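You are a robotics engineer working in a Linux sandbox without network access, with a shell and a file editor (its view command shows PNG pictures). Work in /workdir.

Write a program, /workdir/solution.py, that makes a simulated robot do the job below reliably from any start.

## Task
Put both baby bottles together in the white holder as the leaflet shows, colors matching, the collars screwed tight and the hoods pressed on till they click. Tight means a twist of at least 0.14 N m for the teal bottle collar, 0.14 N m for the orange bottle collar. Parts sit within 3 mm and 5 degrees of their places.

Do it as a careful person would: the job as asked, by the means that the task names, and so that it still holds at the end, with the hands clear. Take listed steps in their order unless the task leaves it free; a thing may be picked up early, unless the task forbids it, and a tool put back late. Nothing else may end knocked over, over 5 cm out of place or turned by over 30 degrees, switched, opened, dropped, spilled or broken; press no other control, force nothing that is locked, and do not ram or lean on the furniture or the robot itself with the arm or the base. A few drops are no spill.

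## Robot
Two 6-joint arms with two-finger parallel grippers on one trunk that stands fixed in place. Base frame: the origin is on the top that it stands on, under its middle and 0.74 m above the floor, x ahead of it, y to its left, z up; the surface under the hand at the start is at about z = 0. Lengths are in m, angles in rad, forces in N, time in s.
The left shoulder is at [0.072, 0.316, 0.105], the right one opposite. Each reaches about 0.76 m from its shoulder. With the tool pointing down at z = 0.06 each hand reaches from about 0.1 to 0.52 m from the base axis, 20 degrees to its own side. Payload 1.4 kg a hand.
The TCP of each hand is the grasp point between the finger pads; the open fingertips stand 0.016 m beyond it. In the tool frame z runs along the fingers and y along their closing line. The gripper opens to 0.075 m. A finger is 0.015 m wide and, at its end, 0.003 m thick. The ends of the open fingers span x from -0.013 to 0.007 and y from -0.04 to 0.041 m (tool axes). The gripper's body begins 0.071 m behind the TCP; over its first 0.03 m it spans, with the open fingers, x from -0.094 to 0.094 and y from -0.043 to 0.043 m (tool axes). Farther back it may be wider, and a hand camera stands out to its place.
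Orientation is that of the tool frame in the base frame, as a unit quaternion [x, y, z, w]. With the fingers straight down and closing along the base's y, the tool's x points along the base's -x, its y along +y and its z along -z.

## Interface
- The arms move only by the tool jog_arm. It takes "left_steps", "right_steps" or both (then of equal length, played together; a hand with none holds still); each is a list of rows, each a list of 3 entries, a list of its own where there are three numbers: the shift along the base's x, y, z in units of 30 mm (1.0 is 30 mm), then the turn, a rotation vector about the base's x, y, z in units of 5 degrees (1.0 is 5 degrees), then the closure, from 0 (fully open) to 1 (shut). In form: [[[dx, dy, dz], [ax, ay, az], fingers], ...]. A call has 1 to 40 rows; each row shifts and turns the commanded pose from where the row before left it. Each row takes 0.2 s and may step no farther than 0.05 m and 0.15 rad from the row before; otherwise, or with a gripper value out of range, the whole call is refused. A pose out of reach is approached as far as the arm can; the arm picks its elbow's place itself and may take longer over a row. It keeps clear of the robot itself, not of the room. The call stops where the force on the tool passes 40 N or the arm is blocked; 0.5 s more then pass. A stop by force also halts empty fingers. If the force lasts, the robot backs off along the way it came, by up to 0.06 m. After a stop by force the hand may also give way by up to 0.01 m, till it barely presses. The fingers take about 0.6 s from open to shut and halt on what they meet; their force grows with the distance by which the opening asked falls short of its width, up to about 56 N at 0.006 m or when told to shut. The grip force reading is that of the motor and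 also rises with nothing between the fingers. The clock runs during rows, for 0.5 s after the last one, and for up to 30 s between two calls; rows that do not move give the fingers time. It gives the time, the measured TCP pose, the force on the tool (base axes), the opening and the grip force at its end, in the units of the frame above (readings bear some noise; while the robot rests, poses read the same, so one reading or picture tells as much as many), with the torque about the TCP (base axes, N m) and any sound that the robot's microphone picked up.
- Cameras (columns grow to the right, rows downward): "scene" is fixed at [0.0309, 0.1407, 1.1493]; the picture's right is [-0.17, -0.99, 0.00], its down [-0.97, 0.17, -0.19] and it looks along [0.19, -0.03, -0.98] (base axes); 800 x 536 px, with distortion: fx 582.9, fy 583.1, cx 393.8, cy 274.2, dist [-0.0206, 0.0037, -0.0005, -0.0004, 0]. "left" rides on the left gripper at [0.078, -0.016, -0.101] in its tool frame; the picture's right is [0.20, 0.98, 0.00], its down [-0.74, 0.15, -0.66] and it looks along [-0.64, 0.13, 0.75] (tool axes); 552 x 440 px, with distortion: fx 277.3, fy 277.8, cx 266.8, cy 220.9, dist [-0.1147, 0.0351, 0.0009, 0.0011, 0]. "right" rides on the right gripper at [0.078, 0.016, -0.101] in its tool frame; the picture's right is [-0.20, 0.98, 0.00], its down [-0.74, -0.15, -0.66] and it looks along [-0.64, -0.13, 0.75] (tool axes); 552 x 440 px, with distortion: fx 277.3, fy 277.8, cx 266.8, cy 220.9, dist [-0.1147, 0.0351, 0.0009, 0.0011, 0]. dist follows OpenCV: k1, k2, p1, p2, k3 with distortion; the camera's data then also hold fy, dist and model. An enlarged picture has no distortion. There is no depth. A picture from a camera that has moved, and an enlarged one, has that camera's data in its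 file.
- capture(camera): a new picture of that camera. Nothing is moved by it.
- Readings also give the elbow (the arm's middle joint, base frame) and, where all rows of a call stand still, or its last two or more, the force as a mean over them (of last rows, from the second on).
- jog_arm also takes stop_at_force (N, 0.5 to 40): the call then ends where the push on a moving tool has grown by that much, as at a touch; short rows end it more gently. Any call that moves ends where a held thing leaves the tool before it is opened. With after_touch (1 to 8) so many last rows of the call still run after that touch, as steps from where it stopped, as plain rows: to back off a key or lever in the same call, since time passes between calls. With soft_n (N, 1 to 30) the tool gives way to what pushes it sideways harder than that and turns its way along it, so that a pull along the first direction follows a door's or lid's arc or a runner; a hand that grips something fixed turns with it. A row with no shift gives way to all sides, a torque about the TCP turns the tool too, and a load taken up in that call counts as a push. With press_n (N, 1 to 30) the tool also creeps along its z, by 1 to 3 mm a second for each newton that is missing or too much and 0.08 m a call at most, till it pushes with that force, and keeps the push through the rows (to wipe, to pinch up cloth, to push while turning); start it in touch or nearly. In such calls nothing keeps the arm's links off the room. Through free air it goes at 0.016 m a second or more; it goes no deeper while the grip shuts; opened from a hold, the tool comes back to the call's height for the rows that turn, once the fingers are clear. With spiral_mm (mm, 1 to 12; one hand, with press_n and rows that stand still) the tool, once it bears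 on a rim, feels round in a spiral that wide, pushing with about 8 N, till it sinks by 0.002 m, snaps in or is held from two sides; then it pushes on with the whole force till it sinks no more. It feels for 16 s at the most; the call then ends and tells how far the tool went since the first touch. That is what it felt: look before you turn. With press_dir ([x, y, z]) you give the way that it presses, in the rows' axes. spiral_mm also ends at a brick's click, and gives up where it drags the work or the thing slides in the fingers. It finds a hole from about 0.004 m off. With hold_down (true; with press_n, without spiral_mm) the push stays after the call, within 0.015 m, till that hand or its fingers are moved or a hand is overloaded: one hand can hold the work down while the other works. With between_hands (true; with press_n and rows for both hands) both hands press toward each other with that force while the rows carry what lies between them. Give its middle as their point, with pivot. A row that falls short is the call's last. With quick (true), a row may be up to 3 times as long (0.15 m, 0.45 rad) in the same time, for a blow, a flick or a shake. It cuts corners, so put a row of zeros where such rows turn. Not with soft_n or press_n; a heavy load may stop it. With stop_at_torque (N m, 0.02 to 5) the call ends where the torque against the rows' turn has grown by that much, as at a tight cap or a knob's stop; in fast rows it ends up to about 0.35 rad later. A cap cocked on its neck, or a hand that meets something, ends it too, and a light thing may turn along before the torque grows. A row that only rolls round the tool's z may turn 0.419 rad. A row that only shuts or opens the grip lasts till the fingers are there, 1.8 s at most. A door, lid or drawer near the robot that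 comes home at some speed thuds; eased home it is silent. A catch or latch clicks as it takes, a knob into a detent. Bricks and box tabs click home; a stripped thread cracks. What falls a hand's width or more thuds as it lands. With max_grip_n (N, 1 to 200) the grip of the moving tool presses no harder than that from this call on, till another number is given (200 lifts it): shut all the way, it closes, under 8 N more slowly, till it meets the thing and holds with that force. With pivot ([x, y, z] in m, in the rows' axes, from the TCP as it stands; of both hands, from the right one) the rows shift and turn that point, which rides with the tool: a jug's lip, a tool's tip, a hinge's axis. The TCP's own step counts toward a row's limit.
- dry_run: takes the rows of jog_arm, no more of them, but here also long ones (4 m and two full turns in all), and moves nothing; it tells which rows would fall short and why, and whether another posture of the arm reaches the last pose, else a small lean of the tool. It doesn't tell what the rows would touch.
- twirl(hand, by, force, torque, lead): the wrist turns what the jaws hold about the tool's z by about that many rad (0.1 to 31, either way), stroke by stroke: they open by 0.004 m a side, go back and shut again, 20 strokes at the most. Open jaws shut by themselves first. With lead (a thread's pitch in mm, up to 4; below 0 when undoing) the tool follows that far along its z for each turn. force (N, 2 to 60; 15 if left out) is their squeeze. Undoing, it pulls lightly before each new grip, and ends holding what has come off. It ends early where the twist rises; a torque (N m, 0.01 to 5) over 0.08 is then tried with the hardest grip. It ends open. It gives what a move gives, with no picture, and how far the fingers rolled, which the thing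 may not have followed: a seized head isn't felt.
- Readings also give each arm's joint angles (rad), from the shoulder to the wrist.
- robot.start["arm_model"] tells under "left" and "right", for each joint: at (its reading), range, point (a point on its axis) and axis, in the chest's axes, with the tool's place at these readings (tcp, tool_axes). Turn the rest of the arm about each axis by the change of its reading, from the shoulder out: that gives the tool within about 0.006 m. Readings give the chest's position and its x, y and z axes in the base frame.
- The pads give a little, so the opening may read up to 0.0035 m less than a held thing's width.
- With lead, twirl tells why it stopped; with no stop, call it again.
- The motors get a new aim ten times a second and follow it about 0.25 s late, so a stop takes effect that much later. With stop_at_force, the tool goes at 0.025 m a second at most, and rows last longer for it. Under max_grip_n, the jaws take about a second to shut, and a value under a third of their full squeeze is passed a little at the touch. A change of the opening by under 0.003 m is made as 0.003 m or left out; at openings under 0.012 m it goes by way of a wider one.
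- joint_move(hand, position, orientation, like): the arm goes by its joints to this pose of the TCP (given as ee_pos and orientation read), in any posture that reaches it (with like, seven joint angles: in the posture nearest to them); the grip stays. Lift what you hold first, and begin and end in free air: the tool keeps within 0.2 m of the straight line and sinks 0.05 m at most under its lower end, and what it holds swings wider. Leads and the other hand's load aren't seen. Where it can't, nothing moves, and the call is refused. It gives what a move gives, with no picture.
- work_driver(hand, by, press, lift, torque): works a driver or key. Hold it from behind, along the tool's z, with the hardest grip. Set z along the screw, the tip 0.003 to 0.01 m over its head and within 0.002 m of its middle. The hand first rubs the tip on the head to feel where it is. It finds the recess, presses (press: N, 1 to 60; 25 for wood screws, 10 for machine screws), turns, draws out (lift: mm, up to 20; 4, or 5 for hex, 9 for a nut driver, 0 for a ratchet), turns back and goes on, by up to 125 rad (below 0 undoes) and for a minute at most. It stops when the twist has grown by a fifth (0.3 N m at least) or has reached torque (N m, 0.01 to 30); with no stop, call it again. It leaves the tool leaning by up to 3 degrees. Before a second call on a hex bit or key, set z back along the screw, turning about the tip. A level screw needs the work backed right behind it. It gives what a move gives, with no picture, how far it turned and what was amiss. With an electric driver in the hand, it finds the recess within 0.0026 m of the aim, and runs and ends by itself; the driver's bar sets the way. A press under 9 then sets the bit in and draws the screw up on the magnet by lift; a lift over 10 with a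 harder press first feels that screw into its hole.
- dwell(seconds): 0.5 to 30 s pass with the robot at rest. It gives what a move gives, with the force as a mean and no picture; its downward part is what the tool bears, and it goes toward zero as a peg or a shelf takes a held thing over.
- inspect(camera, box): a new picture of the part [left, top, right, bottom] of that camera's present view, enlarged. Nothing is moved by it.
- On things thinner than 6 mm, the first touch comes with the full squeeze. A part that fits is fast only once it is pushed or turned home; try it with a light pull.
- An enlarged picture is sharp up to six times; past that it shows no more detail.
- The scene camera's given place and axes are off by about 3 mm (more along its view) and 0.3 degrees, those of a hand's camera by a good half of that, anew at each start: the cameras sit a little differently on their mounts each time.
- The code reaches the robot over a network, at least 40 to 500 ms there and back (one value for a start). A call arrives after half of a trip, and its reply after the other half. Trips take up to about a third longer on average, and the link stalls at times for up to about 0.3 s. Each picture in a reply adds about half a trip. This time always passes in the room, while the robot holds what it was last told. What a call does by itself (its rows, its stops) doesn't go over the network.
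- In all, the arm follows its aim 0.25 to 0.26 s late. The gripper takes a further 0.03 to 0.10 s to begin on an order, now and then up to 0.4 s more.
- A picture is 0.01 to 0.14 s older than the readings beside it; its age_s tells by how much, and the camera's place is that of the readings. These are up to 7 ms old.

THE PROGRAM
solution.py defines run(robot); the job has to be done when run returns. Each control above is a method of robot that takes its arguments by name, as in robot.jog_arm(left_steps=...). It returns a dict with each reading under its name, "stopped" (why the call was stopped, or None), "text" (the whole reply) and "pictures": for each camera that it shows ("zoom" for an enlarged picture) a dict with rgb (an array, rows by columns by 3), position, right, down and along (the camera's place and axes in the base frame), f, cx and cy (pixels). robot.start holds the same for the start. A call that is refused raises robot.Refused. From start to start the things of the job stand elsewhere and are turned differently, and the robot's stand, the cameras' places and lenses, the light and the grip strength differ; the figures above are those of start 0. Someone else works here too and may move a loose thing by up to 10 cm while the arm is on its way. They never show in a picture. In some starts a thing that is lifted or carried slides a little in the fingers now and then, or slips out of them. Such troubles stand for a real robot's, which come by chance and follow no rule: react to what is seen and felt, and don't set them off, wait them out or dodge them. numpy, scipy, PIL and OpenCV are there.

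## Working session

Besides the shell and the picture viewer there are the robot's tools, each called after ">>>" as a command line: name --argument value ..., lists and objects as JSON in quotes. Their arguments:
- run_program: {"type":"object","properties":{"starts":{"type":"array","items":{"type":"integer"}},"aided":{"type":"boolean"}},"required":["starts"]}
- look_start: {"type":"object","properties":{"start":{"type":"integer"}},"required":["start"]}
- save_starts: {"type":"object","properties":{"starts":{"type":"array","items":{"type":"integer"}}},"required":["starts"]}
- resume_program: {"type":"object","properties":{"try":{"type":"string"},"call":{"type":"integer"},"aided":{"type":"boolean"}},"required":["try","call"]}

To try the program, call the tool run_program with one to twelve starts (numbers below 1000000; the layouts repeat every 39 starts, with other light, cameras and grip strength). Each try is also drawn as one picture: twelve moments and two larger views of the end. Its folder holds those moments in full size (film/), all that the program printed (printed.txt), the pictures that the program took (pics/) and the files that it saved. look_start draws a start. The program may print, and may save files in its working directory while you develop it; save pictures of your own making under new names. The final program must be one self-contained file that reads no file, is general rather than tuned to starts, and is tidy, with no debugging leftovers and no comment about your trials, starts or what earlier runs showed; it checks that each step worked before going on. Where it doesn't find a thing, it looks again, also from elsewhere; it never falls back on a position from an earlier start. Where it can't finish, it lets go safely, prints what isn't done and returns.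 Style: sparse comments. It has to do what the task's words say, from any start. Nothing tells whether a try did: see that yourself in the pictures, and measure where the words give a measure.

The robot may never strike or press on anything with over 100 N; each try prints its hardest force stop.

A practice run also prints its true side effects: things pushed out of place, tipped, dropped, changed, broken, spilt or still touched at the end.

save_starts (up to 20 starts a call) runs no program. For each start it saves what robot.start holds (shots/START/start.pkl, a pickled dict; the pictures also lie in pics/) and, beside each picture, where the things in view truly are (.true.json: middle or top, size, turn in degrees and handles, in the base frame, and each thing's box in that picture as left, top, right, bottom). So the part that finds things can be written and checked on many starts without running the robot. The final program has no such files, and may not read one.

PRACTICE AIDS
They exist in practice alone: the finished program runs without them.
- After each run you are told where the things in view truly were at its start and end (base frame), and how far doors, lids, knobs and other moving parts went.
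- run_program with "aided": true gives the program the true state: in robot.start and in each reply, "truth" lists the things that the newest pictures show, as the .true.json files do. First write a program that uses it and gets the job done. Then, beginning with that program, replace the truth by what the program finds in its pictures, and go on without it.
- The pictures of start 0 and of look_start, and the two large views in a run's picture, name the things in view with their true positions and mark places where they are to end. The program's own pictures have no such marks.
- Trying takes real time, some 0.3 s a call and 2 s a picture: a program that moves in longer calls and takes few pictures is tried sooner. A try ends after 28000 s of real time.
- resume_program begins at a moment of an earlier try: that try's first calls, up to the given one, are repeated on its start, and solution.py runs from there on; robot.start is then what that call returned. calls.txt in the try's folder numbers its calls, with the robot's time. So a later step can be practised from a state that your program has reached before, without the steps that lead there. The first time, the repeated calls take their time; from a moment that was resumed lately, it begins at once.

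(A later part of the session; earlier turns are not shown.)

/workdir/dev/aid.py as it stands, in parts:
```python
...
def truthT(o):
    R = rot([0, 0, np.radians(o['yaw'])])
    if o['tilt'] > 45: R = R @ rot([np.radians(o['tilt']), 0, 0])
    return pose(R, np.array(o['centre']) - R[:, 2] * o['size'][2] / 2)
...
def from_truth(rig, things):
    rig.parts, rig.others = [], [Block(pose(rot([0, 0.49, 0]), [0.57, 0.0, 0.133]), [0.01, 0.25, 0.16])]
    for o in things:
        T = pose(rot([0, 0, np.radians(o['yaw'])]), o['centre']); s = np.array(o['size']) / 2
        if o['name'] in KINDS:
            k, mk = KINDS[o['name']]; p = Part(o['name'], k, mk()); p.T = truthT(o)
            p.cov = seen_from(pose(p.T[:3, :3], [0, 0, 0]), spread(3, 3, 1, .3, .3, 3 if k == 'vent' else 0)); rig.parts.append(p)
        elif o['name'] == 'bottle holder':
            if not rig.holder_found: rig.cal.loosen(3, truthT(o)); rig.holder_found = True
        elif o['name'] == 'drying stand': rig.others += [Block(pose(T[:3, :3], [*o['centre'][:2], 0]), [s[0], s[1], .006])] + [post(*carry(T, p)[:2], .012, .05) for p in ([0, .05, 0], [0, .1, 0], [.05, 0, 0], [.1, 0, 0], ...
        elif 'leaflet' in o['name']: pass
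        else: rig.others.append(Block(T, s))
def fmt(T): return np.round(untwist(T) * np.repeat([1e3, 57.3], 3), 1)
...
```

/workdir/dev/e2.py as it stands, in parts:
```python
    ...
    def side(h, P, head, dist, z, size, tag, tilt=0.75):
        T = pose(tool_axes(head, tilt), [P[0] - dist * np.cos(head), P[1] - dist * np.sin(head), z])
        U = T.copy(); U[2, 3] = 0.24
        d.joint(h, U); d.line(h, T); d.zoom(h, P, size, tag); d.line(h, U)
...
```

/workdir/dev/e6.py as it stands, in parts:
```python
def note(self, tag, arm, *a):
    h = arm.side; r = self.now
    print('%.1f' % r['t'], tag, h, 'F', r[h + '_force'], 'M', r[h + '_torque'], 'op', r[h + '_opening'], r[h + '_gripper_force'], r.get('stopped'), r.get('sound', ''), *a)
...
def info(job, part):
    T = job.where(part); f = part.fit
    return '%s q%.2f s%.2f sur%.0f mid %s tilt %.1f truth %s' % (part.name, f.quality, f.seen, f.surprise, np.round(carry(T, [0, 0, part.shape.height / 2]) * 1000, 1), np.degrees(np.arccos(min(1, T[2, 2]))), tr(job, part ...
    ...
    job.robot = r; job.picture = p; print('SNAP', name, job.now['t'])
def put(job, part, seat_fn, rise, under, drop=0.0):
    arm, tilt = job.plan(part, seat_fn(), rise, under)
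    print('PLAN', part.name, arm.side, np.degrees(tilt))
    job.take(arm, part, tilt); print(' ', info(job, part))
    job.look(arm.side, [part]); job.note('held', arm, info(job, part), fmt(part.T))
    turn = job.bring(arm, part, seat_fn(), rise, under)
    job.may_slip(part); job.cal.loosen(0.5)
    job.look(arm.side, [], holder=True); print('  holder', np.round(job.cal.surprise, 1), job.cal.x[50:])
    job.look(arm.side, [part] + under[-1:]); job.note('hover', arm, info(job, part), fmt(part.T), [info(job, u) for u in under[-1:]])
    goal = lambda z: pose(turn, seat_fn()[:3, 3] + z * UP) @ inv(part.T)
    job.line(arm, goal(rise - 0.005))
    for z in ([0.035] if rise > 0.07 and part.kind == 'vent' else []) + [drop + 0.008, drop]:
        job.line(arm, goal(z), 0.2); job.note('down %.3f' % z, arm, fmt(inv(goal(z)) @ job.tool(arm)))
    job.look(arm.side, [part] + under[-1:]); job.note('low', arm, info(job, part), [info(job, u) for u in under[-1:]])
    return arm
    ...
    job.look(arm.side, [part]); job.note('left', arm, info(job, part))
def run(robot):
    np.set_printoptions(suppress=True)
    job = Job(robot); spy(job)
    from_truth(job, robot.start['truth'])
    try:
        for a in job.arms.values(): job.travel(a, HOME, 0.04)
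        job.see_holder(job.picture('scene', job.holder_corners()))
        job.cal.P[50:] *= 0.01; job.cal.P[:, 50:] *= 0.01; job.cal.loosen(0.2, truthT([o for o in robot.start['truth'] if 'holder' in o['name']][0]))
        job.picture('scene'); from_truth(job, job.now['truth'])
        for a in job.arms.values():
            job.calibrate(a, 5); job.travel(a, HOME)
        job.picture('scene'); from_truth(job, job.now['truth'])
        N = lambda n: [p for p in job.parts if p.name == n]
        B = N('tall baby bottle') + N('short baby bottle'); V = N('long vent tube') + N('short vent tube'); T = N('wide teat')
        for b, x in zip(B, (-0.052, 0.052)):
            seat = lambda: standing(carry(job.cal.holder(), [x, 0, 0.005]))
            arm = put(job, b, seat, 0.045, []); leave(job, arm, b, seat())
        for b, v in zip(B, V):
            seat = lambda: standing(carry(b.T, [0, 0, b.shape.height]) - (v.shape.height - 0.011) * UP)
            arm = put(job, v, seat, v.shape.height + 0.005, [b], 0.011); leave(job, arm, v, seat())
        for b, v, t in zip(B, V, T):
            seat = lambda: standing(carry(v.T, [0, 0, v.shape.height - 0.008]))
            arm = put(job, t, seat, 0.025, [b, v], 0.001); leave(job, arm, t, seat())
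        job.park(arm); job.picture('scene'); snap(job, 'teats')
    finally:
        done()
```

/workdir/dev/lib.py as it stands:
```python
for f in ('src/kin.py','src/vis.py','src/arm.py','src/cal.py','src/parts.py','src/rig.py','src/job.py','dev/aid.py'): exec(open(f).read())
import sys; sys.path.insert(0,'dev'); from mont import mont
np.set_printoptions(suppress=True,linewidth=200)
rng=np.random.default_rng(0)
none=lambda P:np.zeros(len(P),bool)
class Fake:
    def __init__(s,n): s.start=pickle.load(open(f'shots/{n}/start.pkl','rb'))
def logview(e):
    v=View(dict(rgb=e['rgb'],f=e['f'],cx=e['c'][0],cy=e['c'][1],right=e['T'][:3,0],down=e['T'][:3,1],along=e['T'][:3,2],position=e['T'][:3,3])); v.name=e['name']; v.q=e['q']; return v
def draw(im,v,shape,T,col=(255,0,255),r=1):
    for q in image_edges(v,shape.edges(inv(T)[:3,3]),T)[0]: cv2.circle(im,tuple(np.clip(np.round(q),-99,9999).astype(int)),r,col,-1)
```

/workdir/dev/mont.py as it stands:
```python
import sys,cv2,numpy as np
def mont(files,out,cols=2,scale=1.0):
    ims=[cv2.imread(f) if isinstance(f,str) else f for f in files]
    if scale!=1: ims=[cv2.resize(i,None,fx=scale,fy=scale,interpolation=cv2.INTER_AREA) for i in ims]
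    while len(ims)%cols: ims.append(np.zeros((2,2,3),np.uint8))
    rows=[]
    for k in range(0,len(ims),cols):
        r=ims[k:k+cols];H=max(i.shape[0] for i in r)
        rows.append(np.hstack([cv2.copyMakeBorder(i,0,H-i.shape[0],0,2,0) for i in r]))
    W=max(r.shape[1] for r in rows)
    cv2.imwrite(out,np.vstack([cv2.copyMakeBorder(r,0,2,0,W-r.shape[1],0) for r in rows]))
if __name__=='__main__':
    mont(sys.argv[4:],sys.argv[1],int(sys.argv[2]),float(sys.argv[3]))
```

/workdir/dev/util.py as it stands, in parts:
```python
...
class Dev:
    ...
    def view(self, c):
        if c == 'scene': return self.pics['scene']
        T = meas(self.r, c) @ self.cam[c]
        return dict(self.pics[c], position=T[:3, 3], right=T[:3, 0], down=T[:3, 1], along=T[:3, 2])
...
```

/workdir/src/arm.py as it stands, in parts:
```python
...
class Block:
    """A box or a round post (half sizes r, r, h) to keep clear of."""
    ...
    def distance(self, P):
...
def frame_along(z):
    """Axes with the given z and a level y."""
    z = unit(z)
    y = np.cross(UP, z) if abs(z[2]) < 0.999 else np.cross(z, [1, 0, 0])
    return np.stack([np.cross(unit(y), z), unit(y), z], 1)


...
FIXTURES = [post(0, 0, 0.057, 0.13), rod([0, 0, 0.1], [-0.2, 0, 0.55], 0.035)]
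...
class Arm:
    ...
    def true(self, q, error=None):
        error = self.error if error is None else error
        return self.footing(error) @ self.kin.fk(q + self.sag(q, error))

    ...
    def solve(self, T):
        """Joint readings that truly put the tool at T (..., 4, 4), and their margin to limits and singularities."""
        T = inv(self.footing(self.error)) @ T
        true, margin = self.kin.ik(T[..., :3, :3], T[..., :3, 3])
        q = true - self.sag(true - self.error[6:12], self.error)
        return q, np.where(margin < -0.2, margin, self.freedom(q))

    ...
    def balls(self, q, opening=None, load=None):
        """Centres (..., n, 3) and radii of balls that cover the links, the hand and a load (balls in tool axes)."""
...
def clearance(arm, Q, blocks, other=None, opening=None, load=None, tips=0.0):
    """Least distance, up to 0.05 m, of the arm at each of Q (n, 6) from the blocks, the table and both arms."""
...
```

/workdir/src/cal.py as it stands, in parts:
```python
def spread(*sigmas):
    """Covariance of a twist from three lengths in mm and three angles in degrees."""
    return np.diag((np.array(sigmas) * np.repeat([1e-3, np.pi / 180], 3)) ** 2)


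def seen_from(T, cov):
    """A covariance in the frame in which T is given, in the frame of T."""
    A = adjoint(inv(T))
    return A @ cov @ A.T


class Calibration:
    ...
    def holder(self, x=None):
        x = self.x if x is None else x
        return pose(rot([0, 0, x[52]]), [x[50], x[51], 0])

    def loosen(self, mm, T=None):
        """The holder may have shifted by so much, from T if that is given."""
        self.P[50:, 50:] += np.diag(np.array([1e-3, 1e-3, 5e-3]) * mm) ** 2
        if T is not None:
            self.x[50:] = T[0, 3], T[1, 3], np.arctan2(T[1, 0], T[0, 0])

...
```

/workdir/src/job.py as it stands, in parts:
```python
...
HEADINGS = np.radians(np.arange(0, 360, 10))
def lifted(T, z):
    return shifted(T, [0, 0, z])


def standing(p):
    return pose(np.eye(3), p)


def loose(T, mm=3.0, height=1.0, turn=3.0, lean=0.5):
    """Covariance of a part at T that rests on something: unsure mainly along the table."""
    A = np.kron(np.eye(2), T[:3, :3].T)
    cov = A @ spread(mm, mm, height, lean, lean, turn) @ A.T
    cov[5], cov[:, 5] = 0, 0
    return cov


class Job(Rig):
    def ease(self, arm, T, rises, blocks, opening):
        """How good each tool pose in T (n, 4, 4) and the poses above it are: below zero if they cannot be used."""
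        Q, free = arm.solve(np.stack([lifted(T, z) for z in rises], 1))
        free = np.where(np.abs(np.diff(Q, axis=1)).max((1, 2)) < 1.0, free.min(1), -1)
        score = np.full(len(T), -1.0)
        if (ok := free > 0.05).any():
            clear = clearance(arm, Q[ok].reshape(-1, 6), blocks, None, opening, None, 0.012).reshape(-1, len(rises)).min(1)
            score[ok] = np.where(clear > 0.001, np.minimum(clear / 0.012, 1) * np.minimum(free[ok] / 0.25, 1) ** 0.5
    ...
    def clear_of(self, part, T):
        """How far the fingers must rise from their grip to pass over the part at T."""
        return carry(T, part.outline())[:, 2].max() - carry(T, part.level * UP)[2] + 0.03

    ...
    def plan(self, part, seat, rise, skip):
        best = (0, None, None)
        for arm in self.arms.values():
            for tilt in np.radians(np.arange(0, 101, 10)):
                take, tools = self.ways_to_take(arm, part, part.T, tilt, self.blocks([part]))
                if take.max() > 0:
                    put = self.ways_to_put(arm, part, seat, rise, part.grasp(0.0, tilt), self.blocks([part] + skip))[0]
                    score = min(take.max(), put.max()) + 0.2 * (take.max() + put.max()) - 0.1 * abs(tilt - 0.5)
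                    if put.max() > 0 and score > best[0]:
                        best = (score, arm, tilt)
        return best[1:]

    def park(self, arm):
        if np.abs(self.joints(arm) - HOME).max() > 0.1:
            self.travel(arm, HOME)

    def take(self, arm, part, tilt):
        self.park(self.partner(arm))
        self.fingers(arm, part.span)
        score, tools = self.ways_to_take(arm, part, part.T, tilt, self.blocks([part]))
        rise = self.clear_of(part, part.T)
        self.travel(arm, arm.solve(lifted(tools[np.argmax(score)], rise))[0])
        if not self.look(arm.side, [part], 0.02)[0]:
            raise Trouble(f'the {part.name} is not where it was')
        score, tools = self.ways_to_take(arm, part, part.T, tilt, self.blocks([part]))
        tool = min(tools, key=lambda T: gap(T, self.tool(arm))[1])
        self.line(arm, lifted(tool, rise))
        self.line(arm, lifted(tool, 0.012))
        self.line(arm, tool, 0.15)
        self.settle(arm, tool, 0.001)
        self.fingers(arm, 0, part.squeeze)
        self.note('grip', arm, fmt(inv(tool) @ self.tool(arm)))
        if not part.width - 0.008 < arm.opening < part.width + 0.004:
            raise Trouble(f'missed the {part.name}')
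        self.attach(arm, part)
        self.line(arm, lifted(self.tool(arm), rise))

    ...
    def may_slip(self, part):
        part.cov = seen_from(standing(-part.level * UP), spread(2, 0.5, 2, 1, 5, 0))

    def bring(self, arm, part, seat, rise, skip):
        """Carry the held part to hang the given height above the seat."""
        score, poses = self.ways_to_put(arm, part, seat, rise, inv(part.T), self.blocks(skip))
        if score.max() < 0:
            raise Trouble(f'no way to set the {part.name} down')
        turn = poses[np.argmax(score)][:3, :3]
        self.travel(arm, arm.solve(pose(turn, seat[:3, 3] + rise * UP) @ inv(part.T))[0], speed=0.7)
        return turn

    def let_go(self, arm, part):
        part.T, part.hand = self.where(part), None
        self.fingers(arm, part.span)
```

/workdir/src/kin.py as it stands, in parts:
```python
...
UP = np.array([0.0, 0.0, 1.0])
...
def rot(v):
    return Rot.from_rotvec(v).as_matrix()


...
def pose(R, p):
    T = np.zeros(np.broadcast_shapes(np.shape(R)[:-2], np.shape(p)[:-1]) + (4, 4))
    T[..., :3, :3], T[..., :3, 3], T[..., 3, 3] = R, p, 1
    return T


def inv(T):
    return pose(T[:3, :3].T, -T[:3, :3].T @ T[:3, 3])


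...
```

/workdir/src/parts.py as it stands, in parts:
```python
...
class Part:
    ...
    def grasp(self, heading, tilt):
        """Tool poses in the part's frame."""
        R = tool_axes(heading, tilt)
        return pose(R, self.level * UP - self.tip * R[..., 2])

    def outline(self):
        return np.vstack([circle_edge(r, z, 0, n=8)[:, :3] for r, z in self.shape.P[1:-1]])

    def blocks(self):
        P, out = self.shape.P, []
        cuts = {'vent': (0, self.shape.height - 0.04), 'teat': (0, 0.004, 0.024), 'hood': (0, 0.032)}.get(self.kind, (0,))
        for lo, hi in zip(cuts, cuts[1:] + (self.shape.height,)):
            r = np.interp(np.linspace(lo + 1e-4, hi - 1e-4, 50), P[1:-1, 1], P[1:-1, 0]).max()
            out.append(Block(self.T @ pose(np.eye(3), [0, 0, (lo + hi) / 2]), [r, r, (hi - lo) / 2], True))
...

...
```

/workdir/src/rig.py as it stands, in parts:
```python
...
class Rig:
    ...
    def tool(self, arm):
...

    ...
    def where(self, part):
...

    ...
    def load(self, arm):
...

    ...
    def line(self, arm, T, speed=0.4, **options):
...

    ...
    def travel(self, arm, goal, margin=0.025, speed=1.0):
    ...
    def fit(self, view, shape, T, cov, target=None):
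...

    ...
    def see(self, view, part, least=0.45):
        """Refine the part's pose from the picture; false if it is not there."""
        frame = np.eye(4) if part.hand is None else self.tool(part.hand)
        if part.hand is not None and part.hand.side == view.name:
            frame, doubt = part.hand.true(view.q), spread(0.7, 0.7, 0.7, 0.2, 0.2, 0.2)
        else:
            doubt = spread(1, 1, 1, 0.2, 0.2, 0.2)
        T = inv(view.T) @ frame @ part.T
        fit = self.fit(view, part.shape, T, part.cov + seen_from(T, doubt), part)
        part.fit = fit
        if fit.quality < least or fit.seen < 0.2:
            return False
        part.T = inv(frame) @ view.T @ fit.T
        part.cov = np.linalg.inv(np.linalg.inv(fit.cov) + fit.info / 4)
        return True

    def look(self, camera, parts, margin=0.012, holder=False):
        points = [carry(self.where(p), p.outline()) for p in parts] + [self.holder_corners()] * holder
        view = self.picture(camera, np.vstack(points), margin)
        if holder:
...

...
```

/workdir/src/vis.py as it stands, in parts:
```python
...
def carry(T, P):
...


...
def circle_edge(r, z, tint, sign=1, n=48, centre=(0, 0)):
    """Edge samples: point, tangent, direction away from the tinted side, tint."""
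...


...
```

```bash
cd /workdir; python - <<'E'
s=open('src/job.py').read()
a=s.index('class Job(Rig):'); b=s.index('    def park(self, arm):')
s=s[:a]+'''def spun(T, angles):
    """T turned about the vertical through its origin."""
    return pose(rot(np.multiply.outer(angles, UP)) @ T[:3, :3], T[:3, 3])


class Planner(Rig):
    """Chooses grips; a grip is an arm and the tool's lean from the part's axis. Scores below zero mean no way."""

    def ease(self, arm, T, rise, blocks, opening):
        """Scores of tool poses T (..., 4, 4) that are reached from straight above."""
        Q, free = arm.solve(np.stack([lifted(T.reshape(-1, 4, 4), z) for z in np.linspace(0, rise, 4)], 1))
        free = np.where(np.abs(np.diff(Q, axis=1)).max((1, 2)) < 1.0, free.min(1), -1)
        score = np.full(len(free), -1.0)
        if (ok := (free > 0.05) & (T[..., 2, 2].ravel() < 0.1)).any():
            clear = clearance(arm, Q[ok].reshape(-1, 6), blocks, None, opening, None, 0.012).reshape(-1, 4).min(1)
            score[ok] = np.where(clear > 0.001, np.minimum(clear / 0.012, 1) * np.minimum(free[ok] / 0.25, 1) ** 0.5
                                 + 0.1 * np.minimum(free[ok], 0.6) + 2 * np.minimum(clear, 0.03), -1)
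        return score.reshape(T.shape[:-2])

    def ways_to_take(self, arm, part, T, lean, headings=HEADINGS):
        """Scores and tool poses for gripping the part as it rests at T (..., 4, 4), each turned alike from the vertical."""
        first = T.reshape(-1, 4, 4)[0]
        tools = T[..., None, :, :] @ part.grasp(headings if abs(first[2, 2]) > 0.8 else np.array([np.pi * (lean < 0)]), lean)
        return self.ease(arm, tools, part.headroom(first), self.blocks([part]), part.span), tools

    def ways_to_put(self, arm, part, seat, grip):
        """Scores and part poses for seating the part with the tool at grip in its frame."""
        poses = spun(seat.T, HEADINGS)
        rise = max(seat.rise, part.headroom(seat.T))
        return self.ease(arm, poses @ grip, rise, self.blocks([part, *seat.under]), part.span), poses

    def grips(self, score, leans):
        found = [(score(arm, lean), arm, lean) for arm in self.arms.values() for lean in np.radians(leans)]
        return sorted((g for g in found if g[0] > 0), key=lambda g: -g[0])

    def plan(self, part, seat):
        """Score, arm, lean and, if the part has to be set down on the way, where; None if there is no way."""
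        upright = part.T[2, 2] > 0.8
        takes = self.grips(lambda arm, lean: self.ways_to_take(arm, part, part.T, lean)[0].max(),
                           np.arange(-40, 61, 10) if upright else np.arange(-130, 131, 10))
        puts = self.grips(lambda arm, lean: self.ways_to_put(arm, part, seat, part.grasp(0.0, lean))[0].max()
                          - 0.1 * abs(lean - 0.6), np.arange(0, 91, 10))
        plans = [(min(a, b) + 0.1 * (a + b), arm, lean, None) for a, arm, lean in takes for b, *same in puts if same == [arm, lean]]
        if max((p[0] for p in plans), default=0) < 0.8 and takes and puts:
            plans += self.relays(part, takes, puts)
        return max(plans, key=lambda p: p[0], default=None)

    def relays(self, part, takes, puts):
        """Plans that set the part down where a better grip can be had."""
        attitudes = [np.eye(3)] * (part.kind != 'vent') + [part.T[:3, :3]] * bool(part.T[2, 2] < 0.8)
        plans = []
        for R in attitudes:
            rest = pose(R, -R @ (part.level * UP) * [1, 1, 0] - (part.outline() @ R[2]).min() * UP)
            spots = np.c_[self.rng.uniform([0.12, -0.45], [0.45, 0.45], (400, 2)), np.zeros(400)]
            T = pose(rot(self.rng.uniform(0, 6.28, (400, 1)) * UP), spots) @ rest
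            P = part.balls()[:, :3] @ np.swapaxes(T[:, :3, :3], 1, 2) + T[:, None, :3, 3]
            T = T[np.min([b.distance(P).min(1) for b in self.blocks([part]) + FIXTURES], 0) > 0.03][:70]
            if len(T) == 0:
                continue
            there = lambda a, arm, lean: np.minimum(a, self.ways_to_take(arm, part, T, lean, HEADINGS[::4])[0].max(1))
            second = np.max([there(*g) for g in puts if R[2, 2] < 0.8 and g[2] > 0.8 or R[2, 2] > 0.8 and 0.3 < g[2] < 0.75] or [-np.ones(len(T))], 0)
            far = np.linalg.norm(T[:, :3, 3] - self.cal.holder()[:3, 3], axis=1)
            for g in [g for g in takes if R[2, 2] < 0.8 or abs(g[2]) < 0.9][:6]:
                score = np.minimum(there(*g), second)
                score = np.where(score > 0, 0.75 * score - 0.05 * far, -1)
                plans.append((score.max(), g[1], g[2], T[np.argmax(score)]))
        return [p for p in plans if p[0] > 0]


class Seat:
    """Where a part belongs, how high above that it is lined up, and what it goes onto."""

    def __init__(self, T, rise, under=(), drop=0.0):
        self.T, self.rise, self.under, self.drop = T, rise, list(under), drop


class Job(Planner):
'''+s[b:]
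s=s.replace("self.ways_to_take(arm, part, part.T, tilt, self.blocks([part]))","self.ways_to_take(arm, part, part.T, tilt)").replace("self.clear_of(part, part.T)","part.headroom(part.T)")
s=s.replace('''    def bring(self, arm, part, seat, rise, skip):
        """Carry the held part to hang the given height above the seat."""
        score, poses = self.ways_to_put(arm, part, seat, rise, inv(part.T), self.blocks(skip))''','''    def bring(self, arm, part, seat):
        """Carry the held part to hang above the seat."""
        score, poses = self.ways_to_put(arm, part, seat, inv(part.T))''').replace("pose(turn, seat[:3, 3] + rise * UP)","pose(turn, seat.T[:3, 3] + seat.rise * UP)")
s=s.replace('''        part.T, part.hand = self.where(part), None
''','''        part.rest(self.where(part))
''')
open('src/job.py','w').write(s)
s=open('src/parts.py').read()
s=s.replace('''    def outline(self):''','''    def rest(self, T):
        self.T, self.hand = pose(frame_along(T[:3, 2]), T[:3, 3]), None

    def headroom(self, T):
        """How far the fingers must rise from their grip to pass over the part at T."""
        return carry(T, self.outline())[:, 2].max() - carry(T, self.level * UP)[2] + 0.03

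    def outline(self):''')
s=s.replace("circle_edge(r, z, 0, n=8)","circle_edge(r, z, 0, n=14)")
open('src/parts.py','w').write(s)
s=open('src/arm.py').read()
s=s.replace("np.cross(UP, z) if abs(z[2]) < 0.999 else np.cross(z, [1, 0, 0])","np.cross(UP, z) if abs(z[2]) < 0.8 else np.cross(z, [1, 0, 0])")
open('src/arm.py','w').write(s)
s=open('src/rig.py').read()
s=s.replace('''        part.T = inv(frame) @ view.T @ fit.T
        part.cov = np.linalg.inv(np.linalg.inv(fit.cov) + fit.info / 4)
''','''        part.T = inv(frame) @ view.T @ fit.T
        part.cov = np.linalg.inv(np.linalg.inv(fit.cov) + fit.info / 4)
        if part.hand is None:
            T = part.T
            part.rest(T)
            part.cov = seen_from(inv(T) @ part.T, part.cov)
''')
open('src/rig.py','w').write(s)
s=open('dev/aid.py').read()
s=s.replace("p.T = truthT(o)","p.rest(truthT(o))").replace("([0, .05, 0], [0, .1, 0], [.05, 0, 0], [.1, 0, 0], [0, -.05, 0], [0, -.1, 0], [-.05, 0, 0], [-.1, 0, 0])","([-.045, 0, 0], [-.1, 0, 0])")
open('dev/aid.py','w').write(s)
E
cat > dev/tp.py <<'E'
exec(open('dev/lib.py').read())
import json
def setup(s):
    job=Job(Fake(s)); th=json.load(open(f'shots/{s}/pics/000_scene.true.json'))['things']; from_truth(job,th)
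    L=[o for o in th if o['name']=='leaflet']
    c=L[0]['centre'] if L else [.6,job.cal.x[51]*.8,.133]
    job.others[0]=Block(pose(rot([0,.49,0]),c),[.005,.21,.15]); return job
if __name__=='__main__':
 for s in map(int,sys.argv[1:]):
  job=setup(s); t0=time.time(); out=[]
  N=lambda n:[p for p in job.parts if p.name==n]
  B=N('tall baby bottle')+N('short baby bottle'); V=N('long vent tube')+N('short vent tube'); T=N('wide teat'); C=N('teal bottle collar')+N('orange bottle collar'); H=N('teal bottle hood')+N('orange bottle hood')
  for k,(PP,dz,rise) in enumerate(((B,None,.045),(V,None,None),(T,.003,.025),(C,-.008,.06),(H,.002,.05))):
    for i,p in enumerate(PP):
        x=(-.052,.052)[i]; top=.006+B[i].shape.height
        z=.006 if k==0 else top-p.shape.height+.011 if k==1 else top+dz
        seat=Seat(standing(carry(job.cal.holder(),[x,0,z])),rise or p.shape.height+.005,[q[i] for q in (B,V,T,C)[:k] if len(q)>i])
        txt=p.kind[0]
        for _ in range(3):
            pl=job.plan(p,seat)
            if pl is None: txt+='NONE'; break
            txt+='%s%d%s'%(pl[1].side[0].upper(),round(np.degrees(pl[2])),'' if pl[0]>.8 else '(%.2f)'%pl[0])
            if pl[3] is None: break
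            p.rest(pl[3]); txt+='>'
        p.rest(seat.T); out.append(txt)
  print(s,' '.join(out),'%.0fs'%(time.time()-t0),flush=True)
E
export OMP_NUM_THREADS=1; (python dev/tp.py $(seq 0 19) > v/1.txt 2>&1 & python dev/tp.py $(seq 20 38) > v/2.txt 2>&1; wait; cat v/1.txt v/2.txt)
```

```text
0 bL30 bL30 vL80 vL120(0.80)>R50 tL40 tR40 cL40 cR40 hL40 hR40 2s
1 bL40 bL30 vL110(0.79)>L60 vL-80(0.38)>L70 tR50(0.73) tR30 cR40 cR30 hR30 hR40 3s
2 bL40 bR30 vL60 vL-60(0.80)>L50 tL50(0.72) tR30 cL40 cR30 hL40 hR30 3s
3 bL40 bR30 vL120(0.78)>L60 vNONE tL40 tR30 cR30 cR30 hR40 hR30 2s
4 bL40 bL30 vR130(0.78)>L60 vL60 tL40 tL40 cR40 cR30 hR40 hR30 2s
5 bL40 bL30 vL100(0.77)>L70 vL-60(0.78)>L40 tR40 tR30 cR40 cR30 hR40 hR40 3s
6 bR30 bR30 vL80 vR-60(0.34)>R50(0.78) tL40 tR30 cR30 cR40 hR40 hR30 2s
7 bL30 bL20 vL-70(0.65)>R90 vL100(0.79)>R60 tL40 tL30 cL40 cR40 hL40 hL30(0.78) 3s
8 bL40 bR40 vL50 vR100>R50 tL40 tR30 cR40 cR10 hR40 hR30 2s
9 bR60 bL30 vL70 vL40 tL40 tR40 cL40 cR40 hL40 hR40 2s
10 bR60 bL30 vL-50(0.78)>R60 vL100(0.79)>R60 tL30 tL30 cR40 cL30 hR40 hL30 2s
11 bL80 bL30 vL90 vL-60(0.79)>L40 tR40 tL30 cR-10(0.78)>R40 cL30 hL40 hR30 3s
12 bL40 bL30 vL60 vL90(0.79)>L60 tL40 tL20 cL40 cL40 hL40 hL40 2s
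13 bL30 bL30 vR90 vL60 tL40 tR30 cR30 cR30 hR40 hR40 2s
14 bL20 bL30 vL130(0.46)>L80 vL70 tL40 tL40 cL40 cR30 hL40 hR40 2s
15 bR40 bR30 vL50 vL70 tL40 tR30 cR40 cR30 hR40 hR30 2s
16 bL40 bL40 vL50 vNONE tR40 tL30 cL40 cL30 hL40 hR30 2s
17 bL30 bR30 vL-80(0.79)>L60 vL-60>L40 tL50(0.72) tL30 cL40 cL30 hR40 hL10 3s
18 bL40 bR40 vL70 vL70 tL40 tL40 cL40 cR10 hR40 hR40 2s
19 bL40 bL30 vL80 vL-50(0.80)>L50 tL40 tL40 cL30 cL40 hL40 hR40 2s
20 bR40 bR40 vL60 vL80 tR30 tR30 cR40 cR30 hR30 hR40 2s
21 bR30 bR30 vR130(0.77)>L70 vL70 tL30>R40 tR30 cR40 cR30 hR40 hR40 3s
22 bL30 bL30 vL60 vL40(0.65) tL40 tL40 cL40 cR40 hL40 hR40 2s
23 bR40 bR30 vL80 vL120(0.78)>L60 tL30 tR30 cR30 cR40 hR40 hL30 2s
24 bL40 bL30 vL-100(0.72)>L70 vL40 tL40 tR30 cR40 cR40 hR40 hR40 2s
25 bL40 bL30 vL60 vL70 tL30 tL30 cR40 cR40 hR40 hL40 2s
26 bR60 bL40 vNONE vL90(0.79)>L50 tL40 tL30 cL40 cL40 hL40 hL40 2s
27 bL30 bR30 vL-80(0.77)>R50 vL40 tR40 tR30 cR40 cR30 hR40 hR30 2s
28 bL50 bR30 vL80 vNONE tL30 tL30 cL40 cR30 hL40 hR40 2s
29 bL40 bR30 vL-100>L50 vL-60(0.79)>L50 tR40 tR30 cR40 cR30 hR40 hR30 3s
30 bL50 bL30 vL70 vR120(0.77)>R60 tR40 tR40 cL40 cR30 hR40 hL30 2s
31 bR30 bL30 vL80(0.72) vL80 tL90 cR40 cR30 hR30 hR40 2s
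32 bL40 bL30 vR-60>R50 vNONE tL40 tL40 cR40 cL40 hL30 hL40 2s
33 bR50 bR40 vL90 vL70 tL40 tR30 cR30 cR30 hR40 hR40 2s
34 bL40 bR40 vL120(0.78)>R70 vL-50(0.72)>R50 tL40 tR30 cR30 cR30 hR40 hR40 3s
35 bR40 bR40 vL60 vL120(0.50)>L80 tR40 tR30 cR30 cR40 hR40 hR30 2s
36 bR40 bR30 vL70 vL70 tL40 tR30(0.72) cL40 cR30 hR40 hR30 3s
37 bL30 bR30 vNONE vL-110(0.79)>L50 tL40 tR30 cL40 cR30 hL40 hR40 2s
38 bL40 bR40 vL-80>L50 vL-50(0.78)>L40 tL40 tR30 cR30 cR30 hR30 hR30 3s
```

```bash
cd /workdir; python - <<'E'
s=open('dev/e6.py').read()
a=s.index('def put('); b=s.index('def run(')
s=s[:a]+'''def fetch(job, part, seat):
    for _ in range(3):
        _, arm, tilt, spot = job.plan(part, seat)
        print('PLAN', part.name, arm.side, np.degrees(tilt), spot is not None)
        job.take(arm, part, tilt); print(' ', info(job, part))
        job.look(arm.side, [part]); job.note('held', arm, info(job, part), fmt(part.T))
        if spot is None: return arm
        score, tools = job.ways_to_take(arm, part, spot, tilt); tool = tools[np.argmax(score)]; rise = part.headroom(spot)
        job.travel(arm, arm.solve(lifted(tool, rise))[0], speed=0.7)
        job.line(arm, lifted(tool, 0.01)); job.line(arm, lifted(tool, 0.001), 0.15); job.let_go(arm, part); part.cov = loose(part.T, 5, 2, 5, 2)
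        job.line(arm, lifted(tool, rise)); job.look(arm.side, [part]); job.note('relay', arm, info(job, part))
def put(job, part, seat_fn, rise, under, drop=0.0):
    arm = fetch(job, part, Seat(seat_fn(), rise, under))
    turn = job.bring(arm, part, Seat(seat_fn(), rise, under))
    job.may_slip(part); job.cal.loosen(0.5)
    job.look(arm.side, [], holder=True); print('  holder', np.round(job.cal.surprise, 1), job.cal.x[50:])
    job.look(arm.side, [part] + under[-1:]); job.note('hover', arm, info(job, part), fmt(part.T), [info(job, u) for u in under[-1:]])
    goal = lambda z: pose(turn, seat_fn()[:3, 3] + z * UP) @ inv(part.T)
    job.line(arm, goal(rise - 0.005))
    for z in ([0.035] if rise > 0.07 and part.kind == 'vent' else []) + [drop + 0.008, drop]:
        job.line(arm, goal(z), 0.2); job.note('down %.3f' % z, arm, fmt(inv(goal(z)) @ job.tool(arm)))
    job.look(arm.side, [part] + under[-1:]); job.note('low', arm, info(job, part), [info(job, u) for u in under[-1:]])
    return arm
def leave(job, arm, part, seat):
    job.let_go(arm, part); part.T = seat; part.cov = spread(1.5, 1.5, 1.5, 1.5, 1.5, 0)
    job.line(arm, lifted(job.tool(arm), part.headroom(seat)))
    job.look(arm.side, [part]); job.note('left', arm, info(job, part))
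'''+s[b:].replace("[x, 0, 0.005]","[x, 0, 0.006]")
open('dev/e6.py','w').write(s)
E
./mk src/job.py dev/aid.py dev/e6.py
```

```text
(no output)
```

>>> run_program --starts '[15,33]' --aided true

```text
start 15: the program ran to its end; ended at 334 s after 200 calls; force stops 0; side effects: none; picture: runs/012_start15/film.png
truly, at the start (base frame, m): bottle holder middle [0.303, -0.139, 0.016], turned -4.0 degrees; tall baby bottle middle [0.216, 0.207, 0.07], turned 51.0 degrees; long vent tube middle [0.613, 0.223, 0.013], turned -155.0 degrees; wide teat middle [0.159, -0.005, 0.019], turned -171.0 degrees; short baby bottle middle [0.29, -0.019, 0.045], turned -38.0 degrees; short vent tube middle [0.341, 0.317, 0.013], turned 117.0 degrees; wide teat middle [0.271, 0.114, 0.019], turned 171.0 degrees; teal bottle collar middle [0.299, -0.387, 0.01], turned -17.0 degrees; teal bottle hood middle [0.436, -0.323, 0.024], turned -49.0 degrees; orange bottle collar middle [0.116, -0.152, 0.01], turned -176.0 degrees; orange bottle hood middle [0.4, -0.428, 0.024], turned 2.0 degrees; drying stand middle [0.41, 0.135, 0.023], turned -90.0 degrees; leaflet middle [0.603, -0.1, 0.133], turned -90.0 degrees; blue button rim middle [0.245, -0.64, 0.012], turned -90.0 degrees; orange button rim middle [0.385, -0.71, 0.012], turned -90.0 degrees; red button rim middle [0.315, -0.71, 0.012], turned -90.0 degrees
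truly, at the end (base frame, m): bottle holder middle [0.303, -0.139, 0.016], turned -4.0 degrees; tall baby bottle middle [0.25, -0.136, 0.076], turned -12.0 degrees; long vent tube middle [0.251, -0.137, 0.087], turned 40.0 degrees; wide teat middle [0.253, -0.145, 0.172], turned -129.0 degrees; short baby bottle middle [0.356, -0.142, 0.051], turned -22.0 degrees; short vent tube middle [0.357, -0.141, 0.062], turned -14.0 degrees; wide teat middle [0.357, -0.14, 0.118], turned -159.0 degrees; teal bottle collar middle [0.299, -0.387, 0.01], turned -17.0 degrees; teal bottle hood middle [0.436, -0.323, 0.024], turned -49.0 degrees; orange bottle collar middle [0.116, -0.152, 0.01], turned -176.0 degrees; orange bottle hood middle [0.4, -0.428, 0.024], turned 2.0 degrees; blue button rim middle [0.245, -0.64, 0.012], turned -90.0 degrees; pink button rim middle [0.315, -0.64, 0.012], turned -90.0 degrees; purple button rim middle [0.245, -0.71, 0.012], turned -90.0 degrees; red button rim middle [0.315, -0.71, 0.012], turned -90.0 degrees; orange button rim middle [0.385, -0.71, 0.012], turned -90.0 degrees

start 33: the program crashed; ended at 251 s after 142 calls; force stops 0; side effects: none; picture: runs/012_start33/film.png
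truly, at the start (base frame, m): bottle holder middle [0.281, -0.108, 0.016], turned -84.0 degrees; tall baby bottle middle [0.097, -0.017, 0.07], turned 148.0 degrees; long vent tube middle [0.315, 0.06, 0.017], turned 80.0 degrees; wide teat middle [0.339, 0.317, 0.019], turned -58.0 degrees; short baby bottle middle [0.132, 0.088, 0.045], turned 153.0 degrees; short vent tube middle [0.475, 0.295, 0.014], turned -177.0 degrees; wide teat middle [0.393, -0.197, 0.019], turned -100.0 degrees; teal bottle collar middle [0.149, -0.417, 0.01], turned 21.0 degrees; teal bottle hood middle [0.307, -0.374, 0.024], turned 9.0 degrees; orange bottle collar middle [0.196, -0.311, 0.01], turned 152.0 degrees; orange bottle hood middle [0.406, -0.091, 0.024], turned 36.0 degrees; drying stand middle [0.41, 0.135, 0.023], turned -90.0 degrees; leaflet middle [0.57, -0.038, 0.133], turned -87.0 degrees; pink button rim middle [0.315, -0.64, 0.012], turned -90.0 degrees; blue button rim middle [0.245, -0.64, 0.012], turned -90.0 degrees; orange button rim middle [0.385, -0.71, 0.012], turned -90.0 degrees
truly, at the end (base frame, m): bottle holder middle [0.281, -0.108, 0.016], turned -84.0 degrees; tall baby bottle middle [0.274, -0.056, 0.076], turned 18.0 degrees; long vent tube middle [0.274, -0.056, 0.087], turned 59.0 degrees; wide teat middle [0.385, 0.383, 0.019], turned -60.0 degrees; short baby bottle middle [0.286, -0.16, 0.051], turned 112.0 degrees; short vent tube middle [0.287, -0.16, 0.062], turned 87.0 degrees; wide teat middle [0.393, -0.197, 0.019], turned -100.0 degrees; teal bottle collar middle [0.149, -0.417, 0.01], turned 21.0 degrees; teal bottle hood middle [0.307, -0.374, 0.024], turned 9.0 degrees; orange bottle collar middle [0.196, -0.311, 0.01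], turned 152.0 degrees; orange bottle hood middle [0.406, -0.091, 0.024], turned 36.0 degrees; drying stand middle [0.41, 0.135, 0.023], turned -90.0 degrees; pink button rim middle [0.315, -0.64, 0.012], turned -90.0 degrees; leaflet middle [0.57, -0.038, 0.133], turned -87.0 degrees; orange button rim middle [0.385, -0.71, 0.012], turned -90.0 degrees
                                                                                                                                                                                                                                                                                                                                                                                                                                                                                                                                                                                                                                                                                                                                                                                                                                                                                                                                                                                                                                                                                                                                                                                                                                                                                                                                                                                                                                                                                                                                                                                                                                                                                                                                                                                                                    
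Traceback (most recent call last):
  File "solution.py", line 1175, in run
    arm = put(job, t, seat, 0.025, [b, v], 0.001); leave(job, arm, t, seat())
  File "solution.py", line 1138, in put
    arm = fetch(job, part, Seat(seat_fn(), rise, under))
  File "solution.py", line 1130, in fetch
    job.take(arm, part, tilt); print(' ', info(job, part))
    ~~~~~~~~^^^^^^^^^^^^^^^^^
  File "solution.py", line 1040, in take
    raise Trouble(f'the {part.name} is not where it was')
<run_path>.Trouble: the wide teat is not where it was
```

```bash
cd /workdir; grep -v '^ *$' runs/012_start15/printed.txt | grep -v '^  \|grip' | tail -n +13 | sed 's/ None / /; s/M \[[^]]*\]//; s/ baby bottle//' | cut -c1-290; ls runs/012_start15/pics | tail -14 | tr '\n' ' '; grep 'grip' runs/012_start{15,33}/printed.txt | cut -d: -f2 | cut -c1-120
```

```text
146.7 low right F [-0.6, 0.2, -0.4]  op 0.0548 17.0  short q0.77 s0.67 sur2 mid [ 354.8 -143.1   51. ] tilt 0.4 truth ([0.357, -0.142, 0.051], 0) []
151.7 left right F [-0.6, -1.2, -1.4]  op 0.0748 0.1  short q0.73 s0.79 sur0 mid [ 355.  -142.5   50.9] tilt 0.3 truth ([0.356, -0.142, 0.051], 0)
PLAN long vent tube left 50.0 False
175.8 held left F [0.3, -0.4, -1.6]  op 0.0388 18.1  long vent tube q0.90 s0.71 sur4 mid [609.5 224.5  59.3] tilt 83.7 truth ([0.613, 0.223, 0.061], 83) [  97.6    2.2   94.6    0.6 -129.2    1.2]
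190.8 hover left F [0.3, -3.0, 2.4]  op 0.0386 17.6  long vent tube q0.89 s0.73 sur1 mid [ 249.1 -137.3  233.4] tilt 2.3 truth ([0.249, -0.133, 0.233], 1) [  94.9    2.6   97.5    0.8 -131.5    1.5] ['tall q0.00 s0.00 sur0 mid [ 249.3 -137.3   76.8] tilt 0.3 truth ([0.25, -0.136, 0.076], 0
196.6 down 0.035 left F [0.1, -2.8, 2.2]  op 0.0386 18.8  [-0.7  0.4 -0.   0.   0.4  0.3]
198.5 down 0.019 left F [2.3, -4.9, 2.5]  op 0.0386 18.1  [-0.1 -0.4  0.1  0.1  0.2 -0.1]
200.0 down 0.011 left F [1.1, -2.6, 0.1]  op 0.0386 17.8  [ 0.5 -1.3 -0.  -0.1  0.  -0. ]
201.4 low left F [1.1, -2.1, 0.9]  op 0.0386 17.8  long vent tube q0.60 s0.26 sur0 mid [ 247.9 -137.6   98. ] tilt 0.2 truth ([0.248, -0.133, 0.098], 2) ['tall q0.77 s0.67 sur2 mid [ 249.5 -136.3   76. ] tilt 0.1 truth ([0.25, -0.136, 0.076], 0)']
206.4 left left F [-1.7, 0.3, -1.3]  op 0.0656 0.0  long vent tube q0.77 s0.32 sur1 mid [ 251.5 -135.7   86.5] tilt 0.5 truth ([0.25, -0.136, 0.087], 0)
PLAN short vent tube left 70.0 False
226.5 held left F [0.0, 0.5, -1.1]  op 0.0392 16.6  short vent tube q0.91 s0.85 sur2 mid [336.6 315.8  62.6] tilt 81.3 truth ([0.342, 0.316, 0.062], 78) [  75.6    0.9   33.8    0.6 -108.     0.8]
235.7 hover left F [0.3, 1.2, 0.7]  op 0.0392 16.2  short vent tube q0.94 s0.83 sur0 mid [ 354.1 -140.   159.1] tilt 0.4 truth ([0.356, -0.139, 0.159], 2) [  75.7    0.9   33.6    0.7 -107.9    0.9] ['short q0.00 s0.00 sur0 mid [ 355.  -142.5   50.9] tilt 0.3 truth ([0.356, -0.142, 0.051],
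240.3 down 0.035 left F [-1.9, 2.0, 1.2]  op 0.0392 16.4  [ 0.4 -0.2  0.3 -0.   0.1  0.2]
241.8 down 0.019 left F [-0.4, 0.2, 1.4]  op 0.0392 16.6  [-0.5  0.9  0.1 -0.2 -0.4  0.6]
243.4 down 0.011 left F [0.4, 0.1, 0.6]  op 0.0392 16.4  [ 0.   0.9  0.1  0.3  0.  -0.3]
244.8 low left F [0.0, 0.3, -0.1]  op 0.0392 16.8  short vent tube q0.93 s0.25 sur0 mid [ 355.8 -142.4   72.4] tilt 0.3 truth ([0.356, -0.143, 0.072], 2) ['short q0.73 s0.75 sur9 mid [ 357.7 -140.7   50.7] tilt 0.1 truth ([0.356, -0.142, 0.051], 0)']
249.5 left left F [0.6, -1.1, -0.6]  op 0.0662 0.0  short vent tube q0.79 s0.42 sur0 mid [ 356.4 -140.7   61.5] tilt 0.5 truth ([0.357, -0.141, 0.062], 0)
PLAN wide teat left 40.0 False
267.3 held left F [-0.2, 0.1, -1.0]  op 0.0272 6.3  wide teat q0.40 s0.83 sur13 mid [159.4  -7.2  71.6] tilt 0.2 truth ([0.16, -0.007, 0.072], 0) [   9.5    0.    19.1   -0.  -140.2   -0. ]
272.9 hover left F [-0.8, 2.4, -1.5]  op 0.0272 6.2  wide teat q0.50 s0.89 sur10 mid [ 252.  -133.   192.7] tilt 3.6 truth ([0.25, -0.134, 0.194], 0) [   9.7    2.8   19.1   -0.5 -136.5   -0.4] ['long vent tube q0.71 s0.31 sur3 mid [ 250.4 -137.4   86.1] tilt 0.8 truth ([0.25, -0.136, 0.08
277.0 down 0.009 left F [2.5, -4.8, 3.0]  op 0.0272 6.2  [-0.7 -0.7 -0.3 -0.1 -0.3 -0. ]
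278.6 down 0.001 left F [1.3, -2.5, 5.4]  op 0.0272 6.4  [-5.5  0.9 -0.9 -0.1 -1.3 -0. ]
279.9 low left F [0.4, -1.9, 3.4]  op 0.0272 6.5  wide teat q0.36 s0.87 sur3 mid [ 252.  -139.5  173.1] tilt 1.3 truth ([0.25, -0.143, 0.175], 3) ['long vent tube q0.97 s0.12 sur1 mid [ 250.4 -137.4   86.1] tilt 0.8 truth ([0.251, -0.137, 0.086], 0)']
284.9 left left F [-1.3, 1.4, -1.3]  op 0.0572 0.1  wide teat q0.43 s0.94 sur1 mid [ 250.  -136.7  167.6] tilt 0.0 truth ([0.253, -0.145, 0.172], 15)
PLAN wide teat right 29.999999999999996 False
309.4 held right F [-0.4, 0.1, -0.7]  op 0.0264 6.8  wide teat q0.33 s0.83 sur16 mid [267.3 113.3  68.1] tilt 0.3 truth ([0.27, 0.114, 0.069], 0) [   7.4    0.    19.5   -0.  -150.    -0. ]
316.3 hover right F [-0.4, -0.2, 0.2]  op 0.0264 6.1  wide teat q0.42 s0.83 sur17 mid [ 356.9 -140.6  143.4] tilt 0.3 truth ([0.359, -0.141, 0.144], 0) [   7.4    0.    19.5   -0.  -150.    -0. ] ['short vent tube q0.91 s0.32 sur2 mid [ 354.9 -141.5   61. ] tilt 0.5 truth ([0.357, -0.141, 
319.8 down 0.009 right F [0.9, -0.5, 1.1]  op 0.0264 6.7  [-0.8  0.  -1.3 -0.4  0.1 -0.3]
321.8 down 0.001 right F [-0.1, -0.4, -0.5]  op 0.0312 10.5  [ 0.3  0.3  1.1  0.2 -0.2 -0.1]
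323.2 low right F [-0.1, 0.0, 0.2]  op 0.0312 11.6  wide teat q0.49 s1.00 sur20 mid [ 349.2 -146.7  113.9] tilt 6.2 truth ([0.358, -0.14, 0.118], 2) ['short vent tube q0.00 s0.00 sur0 mid [ 354.9 -141.5   61. ] tilt 0.5 truth ([0.357, -0.141, 0.061], 0)']
328.1 left right F [-0.7, -0.9, -1.1]  op 0.0572 0.1  wide teat q0.57 s1.00 sur1 mid [ 356.3 -141.9  117.9] tilt 0.6 truth ([0.357, -0.14, 0.118], 0)
SNAP teats 333.5
211_zoom.json 211_zoom.png 218_zoom.json 218_zoom.png 222_zoom.json 222_zoom.png 223_zoom.json 223_zoom.png 228_zoom.json 228_zoom.png 232_zoom.json 232_zoom.png 236_scene.json 236_scene.png 95.0 grip right F [-0.3, -0.6, 0.3] M [-0.01, 0.0, -0.01] op 0.0536 18.0 None  [-0.7  0.7  0.2 -0.  -0.  -0.3]
132.4 grip right F [0.1, 0.5, -0.2] M [0.0, -0.01, -0.02] op 0.0552 18.9 None  [ 0.3 -0.9 -0.5 -0.  -0.1  0.2]
172.5 grip left F [7.7, 2.7, 1.9] M [0.08, 0.08, 0.05] op 0.0388 17.8 None  [ 1.5 -1.3 -1.4  0.7  0.3  0. ]
223.1 grip left F [-0.1, -0.5, 0.4] M [-0.02, -0.01, 0.0] op 0.0392 16.4 None  [ 0.9 -0.8  1.4  0.   0.3 -0.2]
264.0 grip left F [0.0, 1.3, 0.4] M [0.01, 0.0, -0.02] op 0.0272 7.0 None  [ 0.1  0.5  0.5  0.2  0.2 -0.3]
306.0 grip right F [1.8, 3.6, 0.3] M [-0.03, -0.04, 0.01] op 0.0278 4.5 None  [ 0.1 -0.2  1.5 -0.1 -0.   0. ]
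97.8 grip right F [0.7, 1.4, -0.3] M [-0.02, -0.05, 0.01] op 0.0531 15.5 None  [ 0.3 -0.2 -0.1 -0.1  0.1 -0. ]
134.4 grip right F [-0.9, -0.9, 0.4] M [0.0, -0.01, 0.01] op 0.0541 16.9 None  [ 0.9  0.   0.7 -0.   0.   0.1]
175.3 grip left F [3.8, -3.2, 1.1] M [0.01, 0.06, -0.03] op 0.0397 16.4 None  [-0.3  0.3  1.  -0.4  0.2 -0.5]
216.0 grip left F [4.2, 0.8, -0.2] M [-0.02, -0.03, -0.05] op 0.0403 16.3 None  [-0.  -0.5  0.7  0.1  0.1 -0.1]
```

```bash
cd /workdir; ls runs/012_start15/pics/*.png | tail -14 | tr '\n' ' '; python dev/mont.py v/a.png 4 0.75 $(ls runs/012_start15/pics/*zoom.png | tail -12 | grep -v xxx)
```

```text
runs/012_start15/pics/179_zoom.png runs/012_start15/pics/183_zoom.png runs/012_start15/pics/191_zoom.png runs/012_start15/pics/194_zoom.png runs/012_start15/pics/195_zoom.png runs/012_start15/pics/201_zoom.png runs/012_start15/pics/205_zoom.png runs/012_start15/pics/211_zoom.png runs/012_start15/pics/218_zoom.png runs/012_start15/pics/222_zoom.png runs/012_start15/pics/223_zoom.png runs/012_start15/pics/228_zoom.png runs/012_start15/pics/232_zoom.png runs/012_start15/pics/236_scene.png 
```

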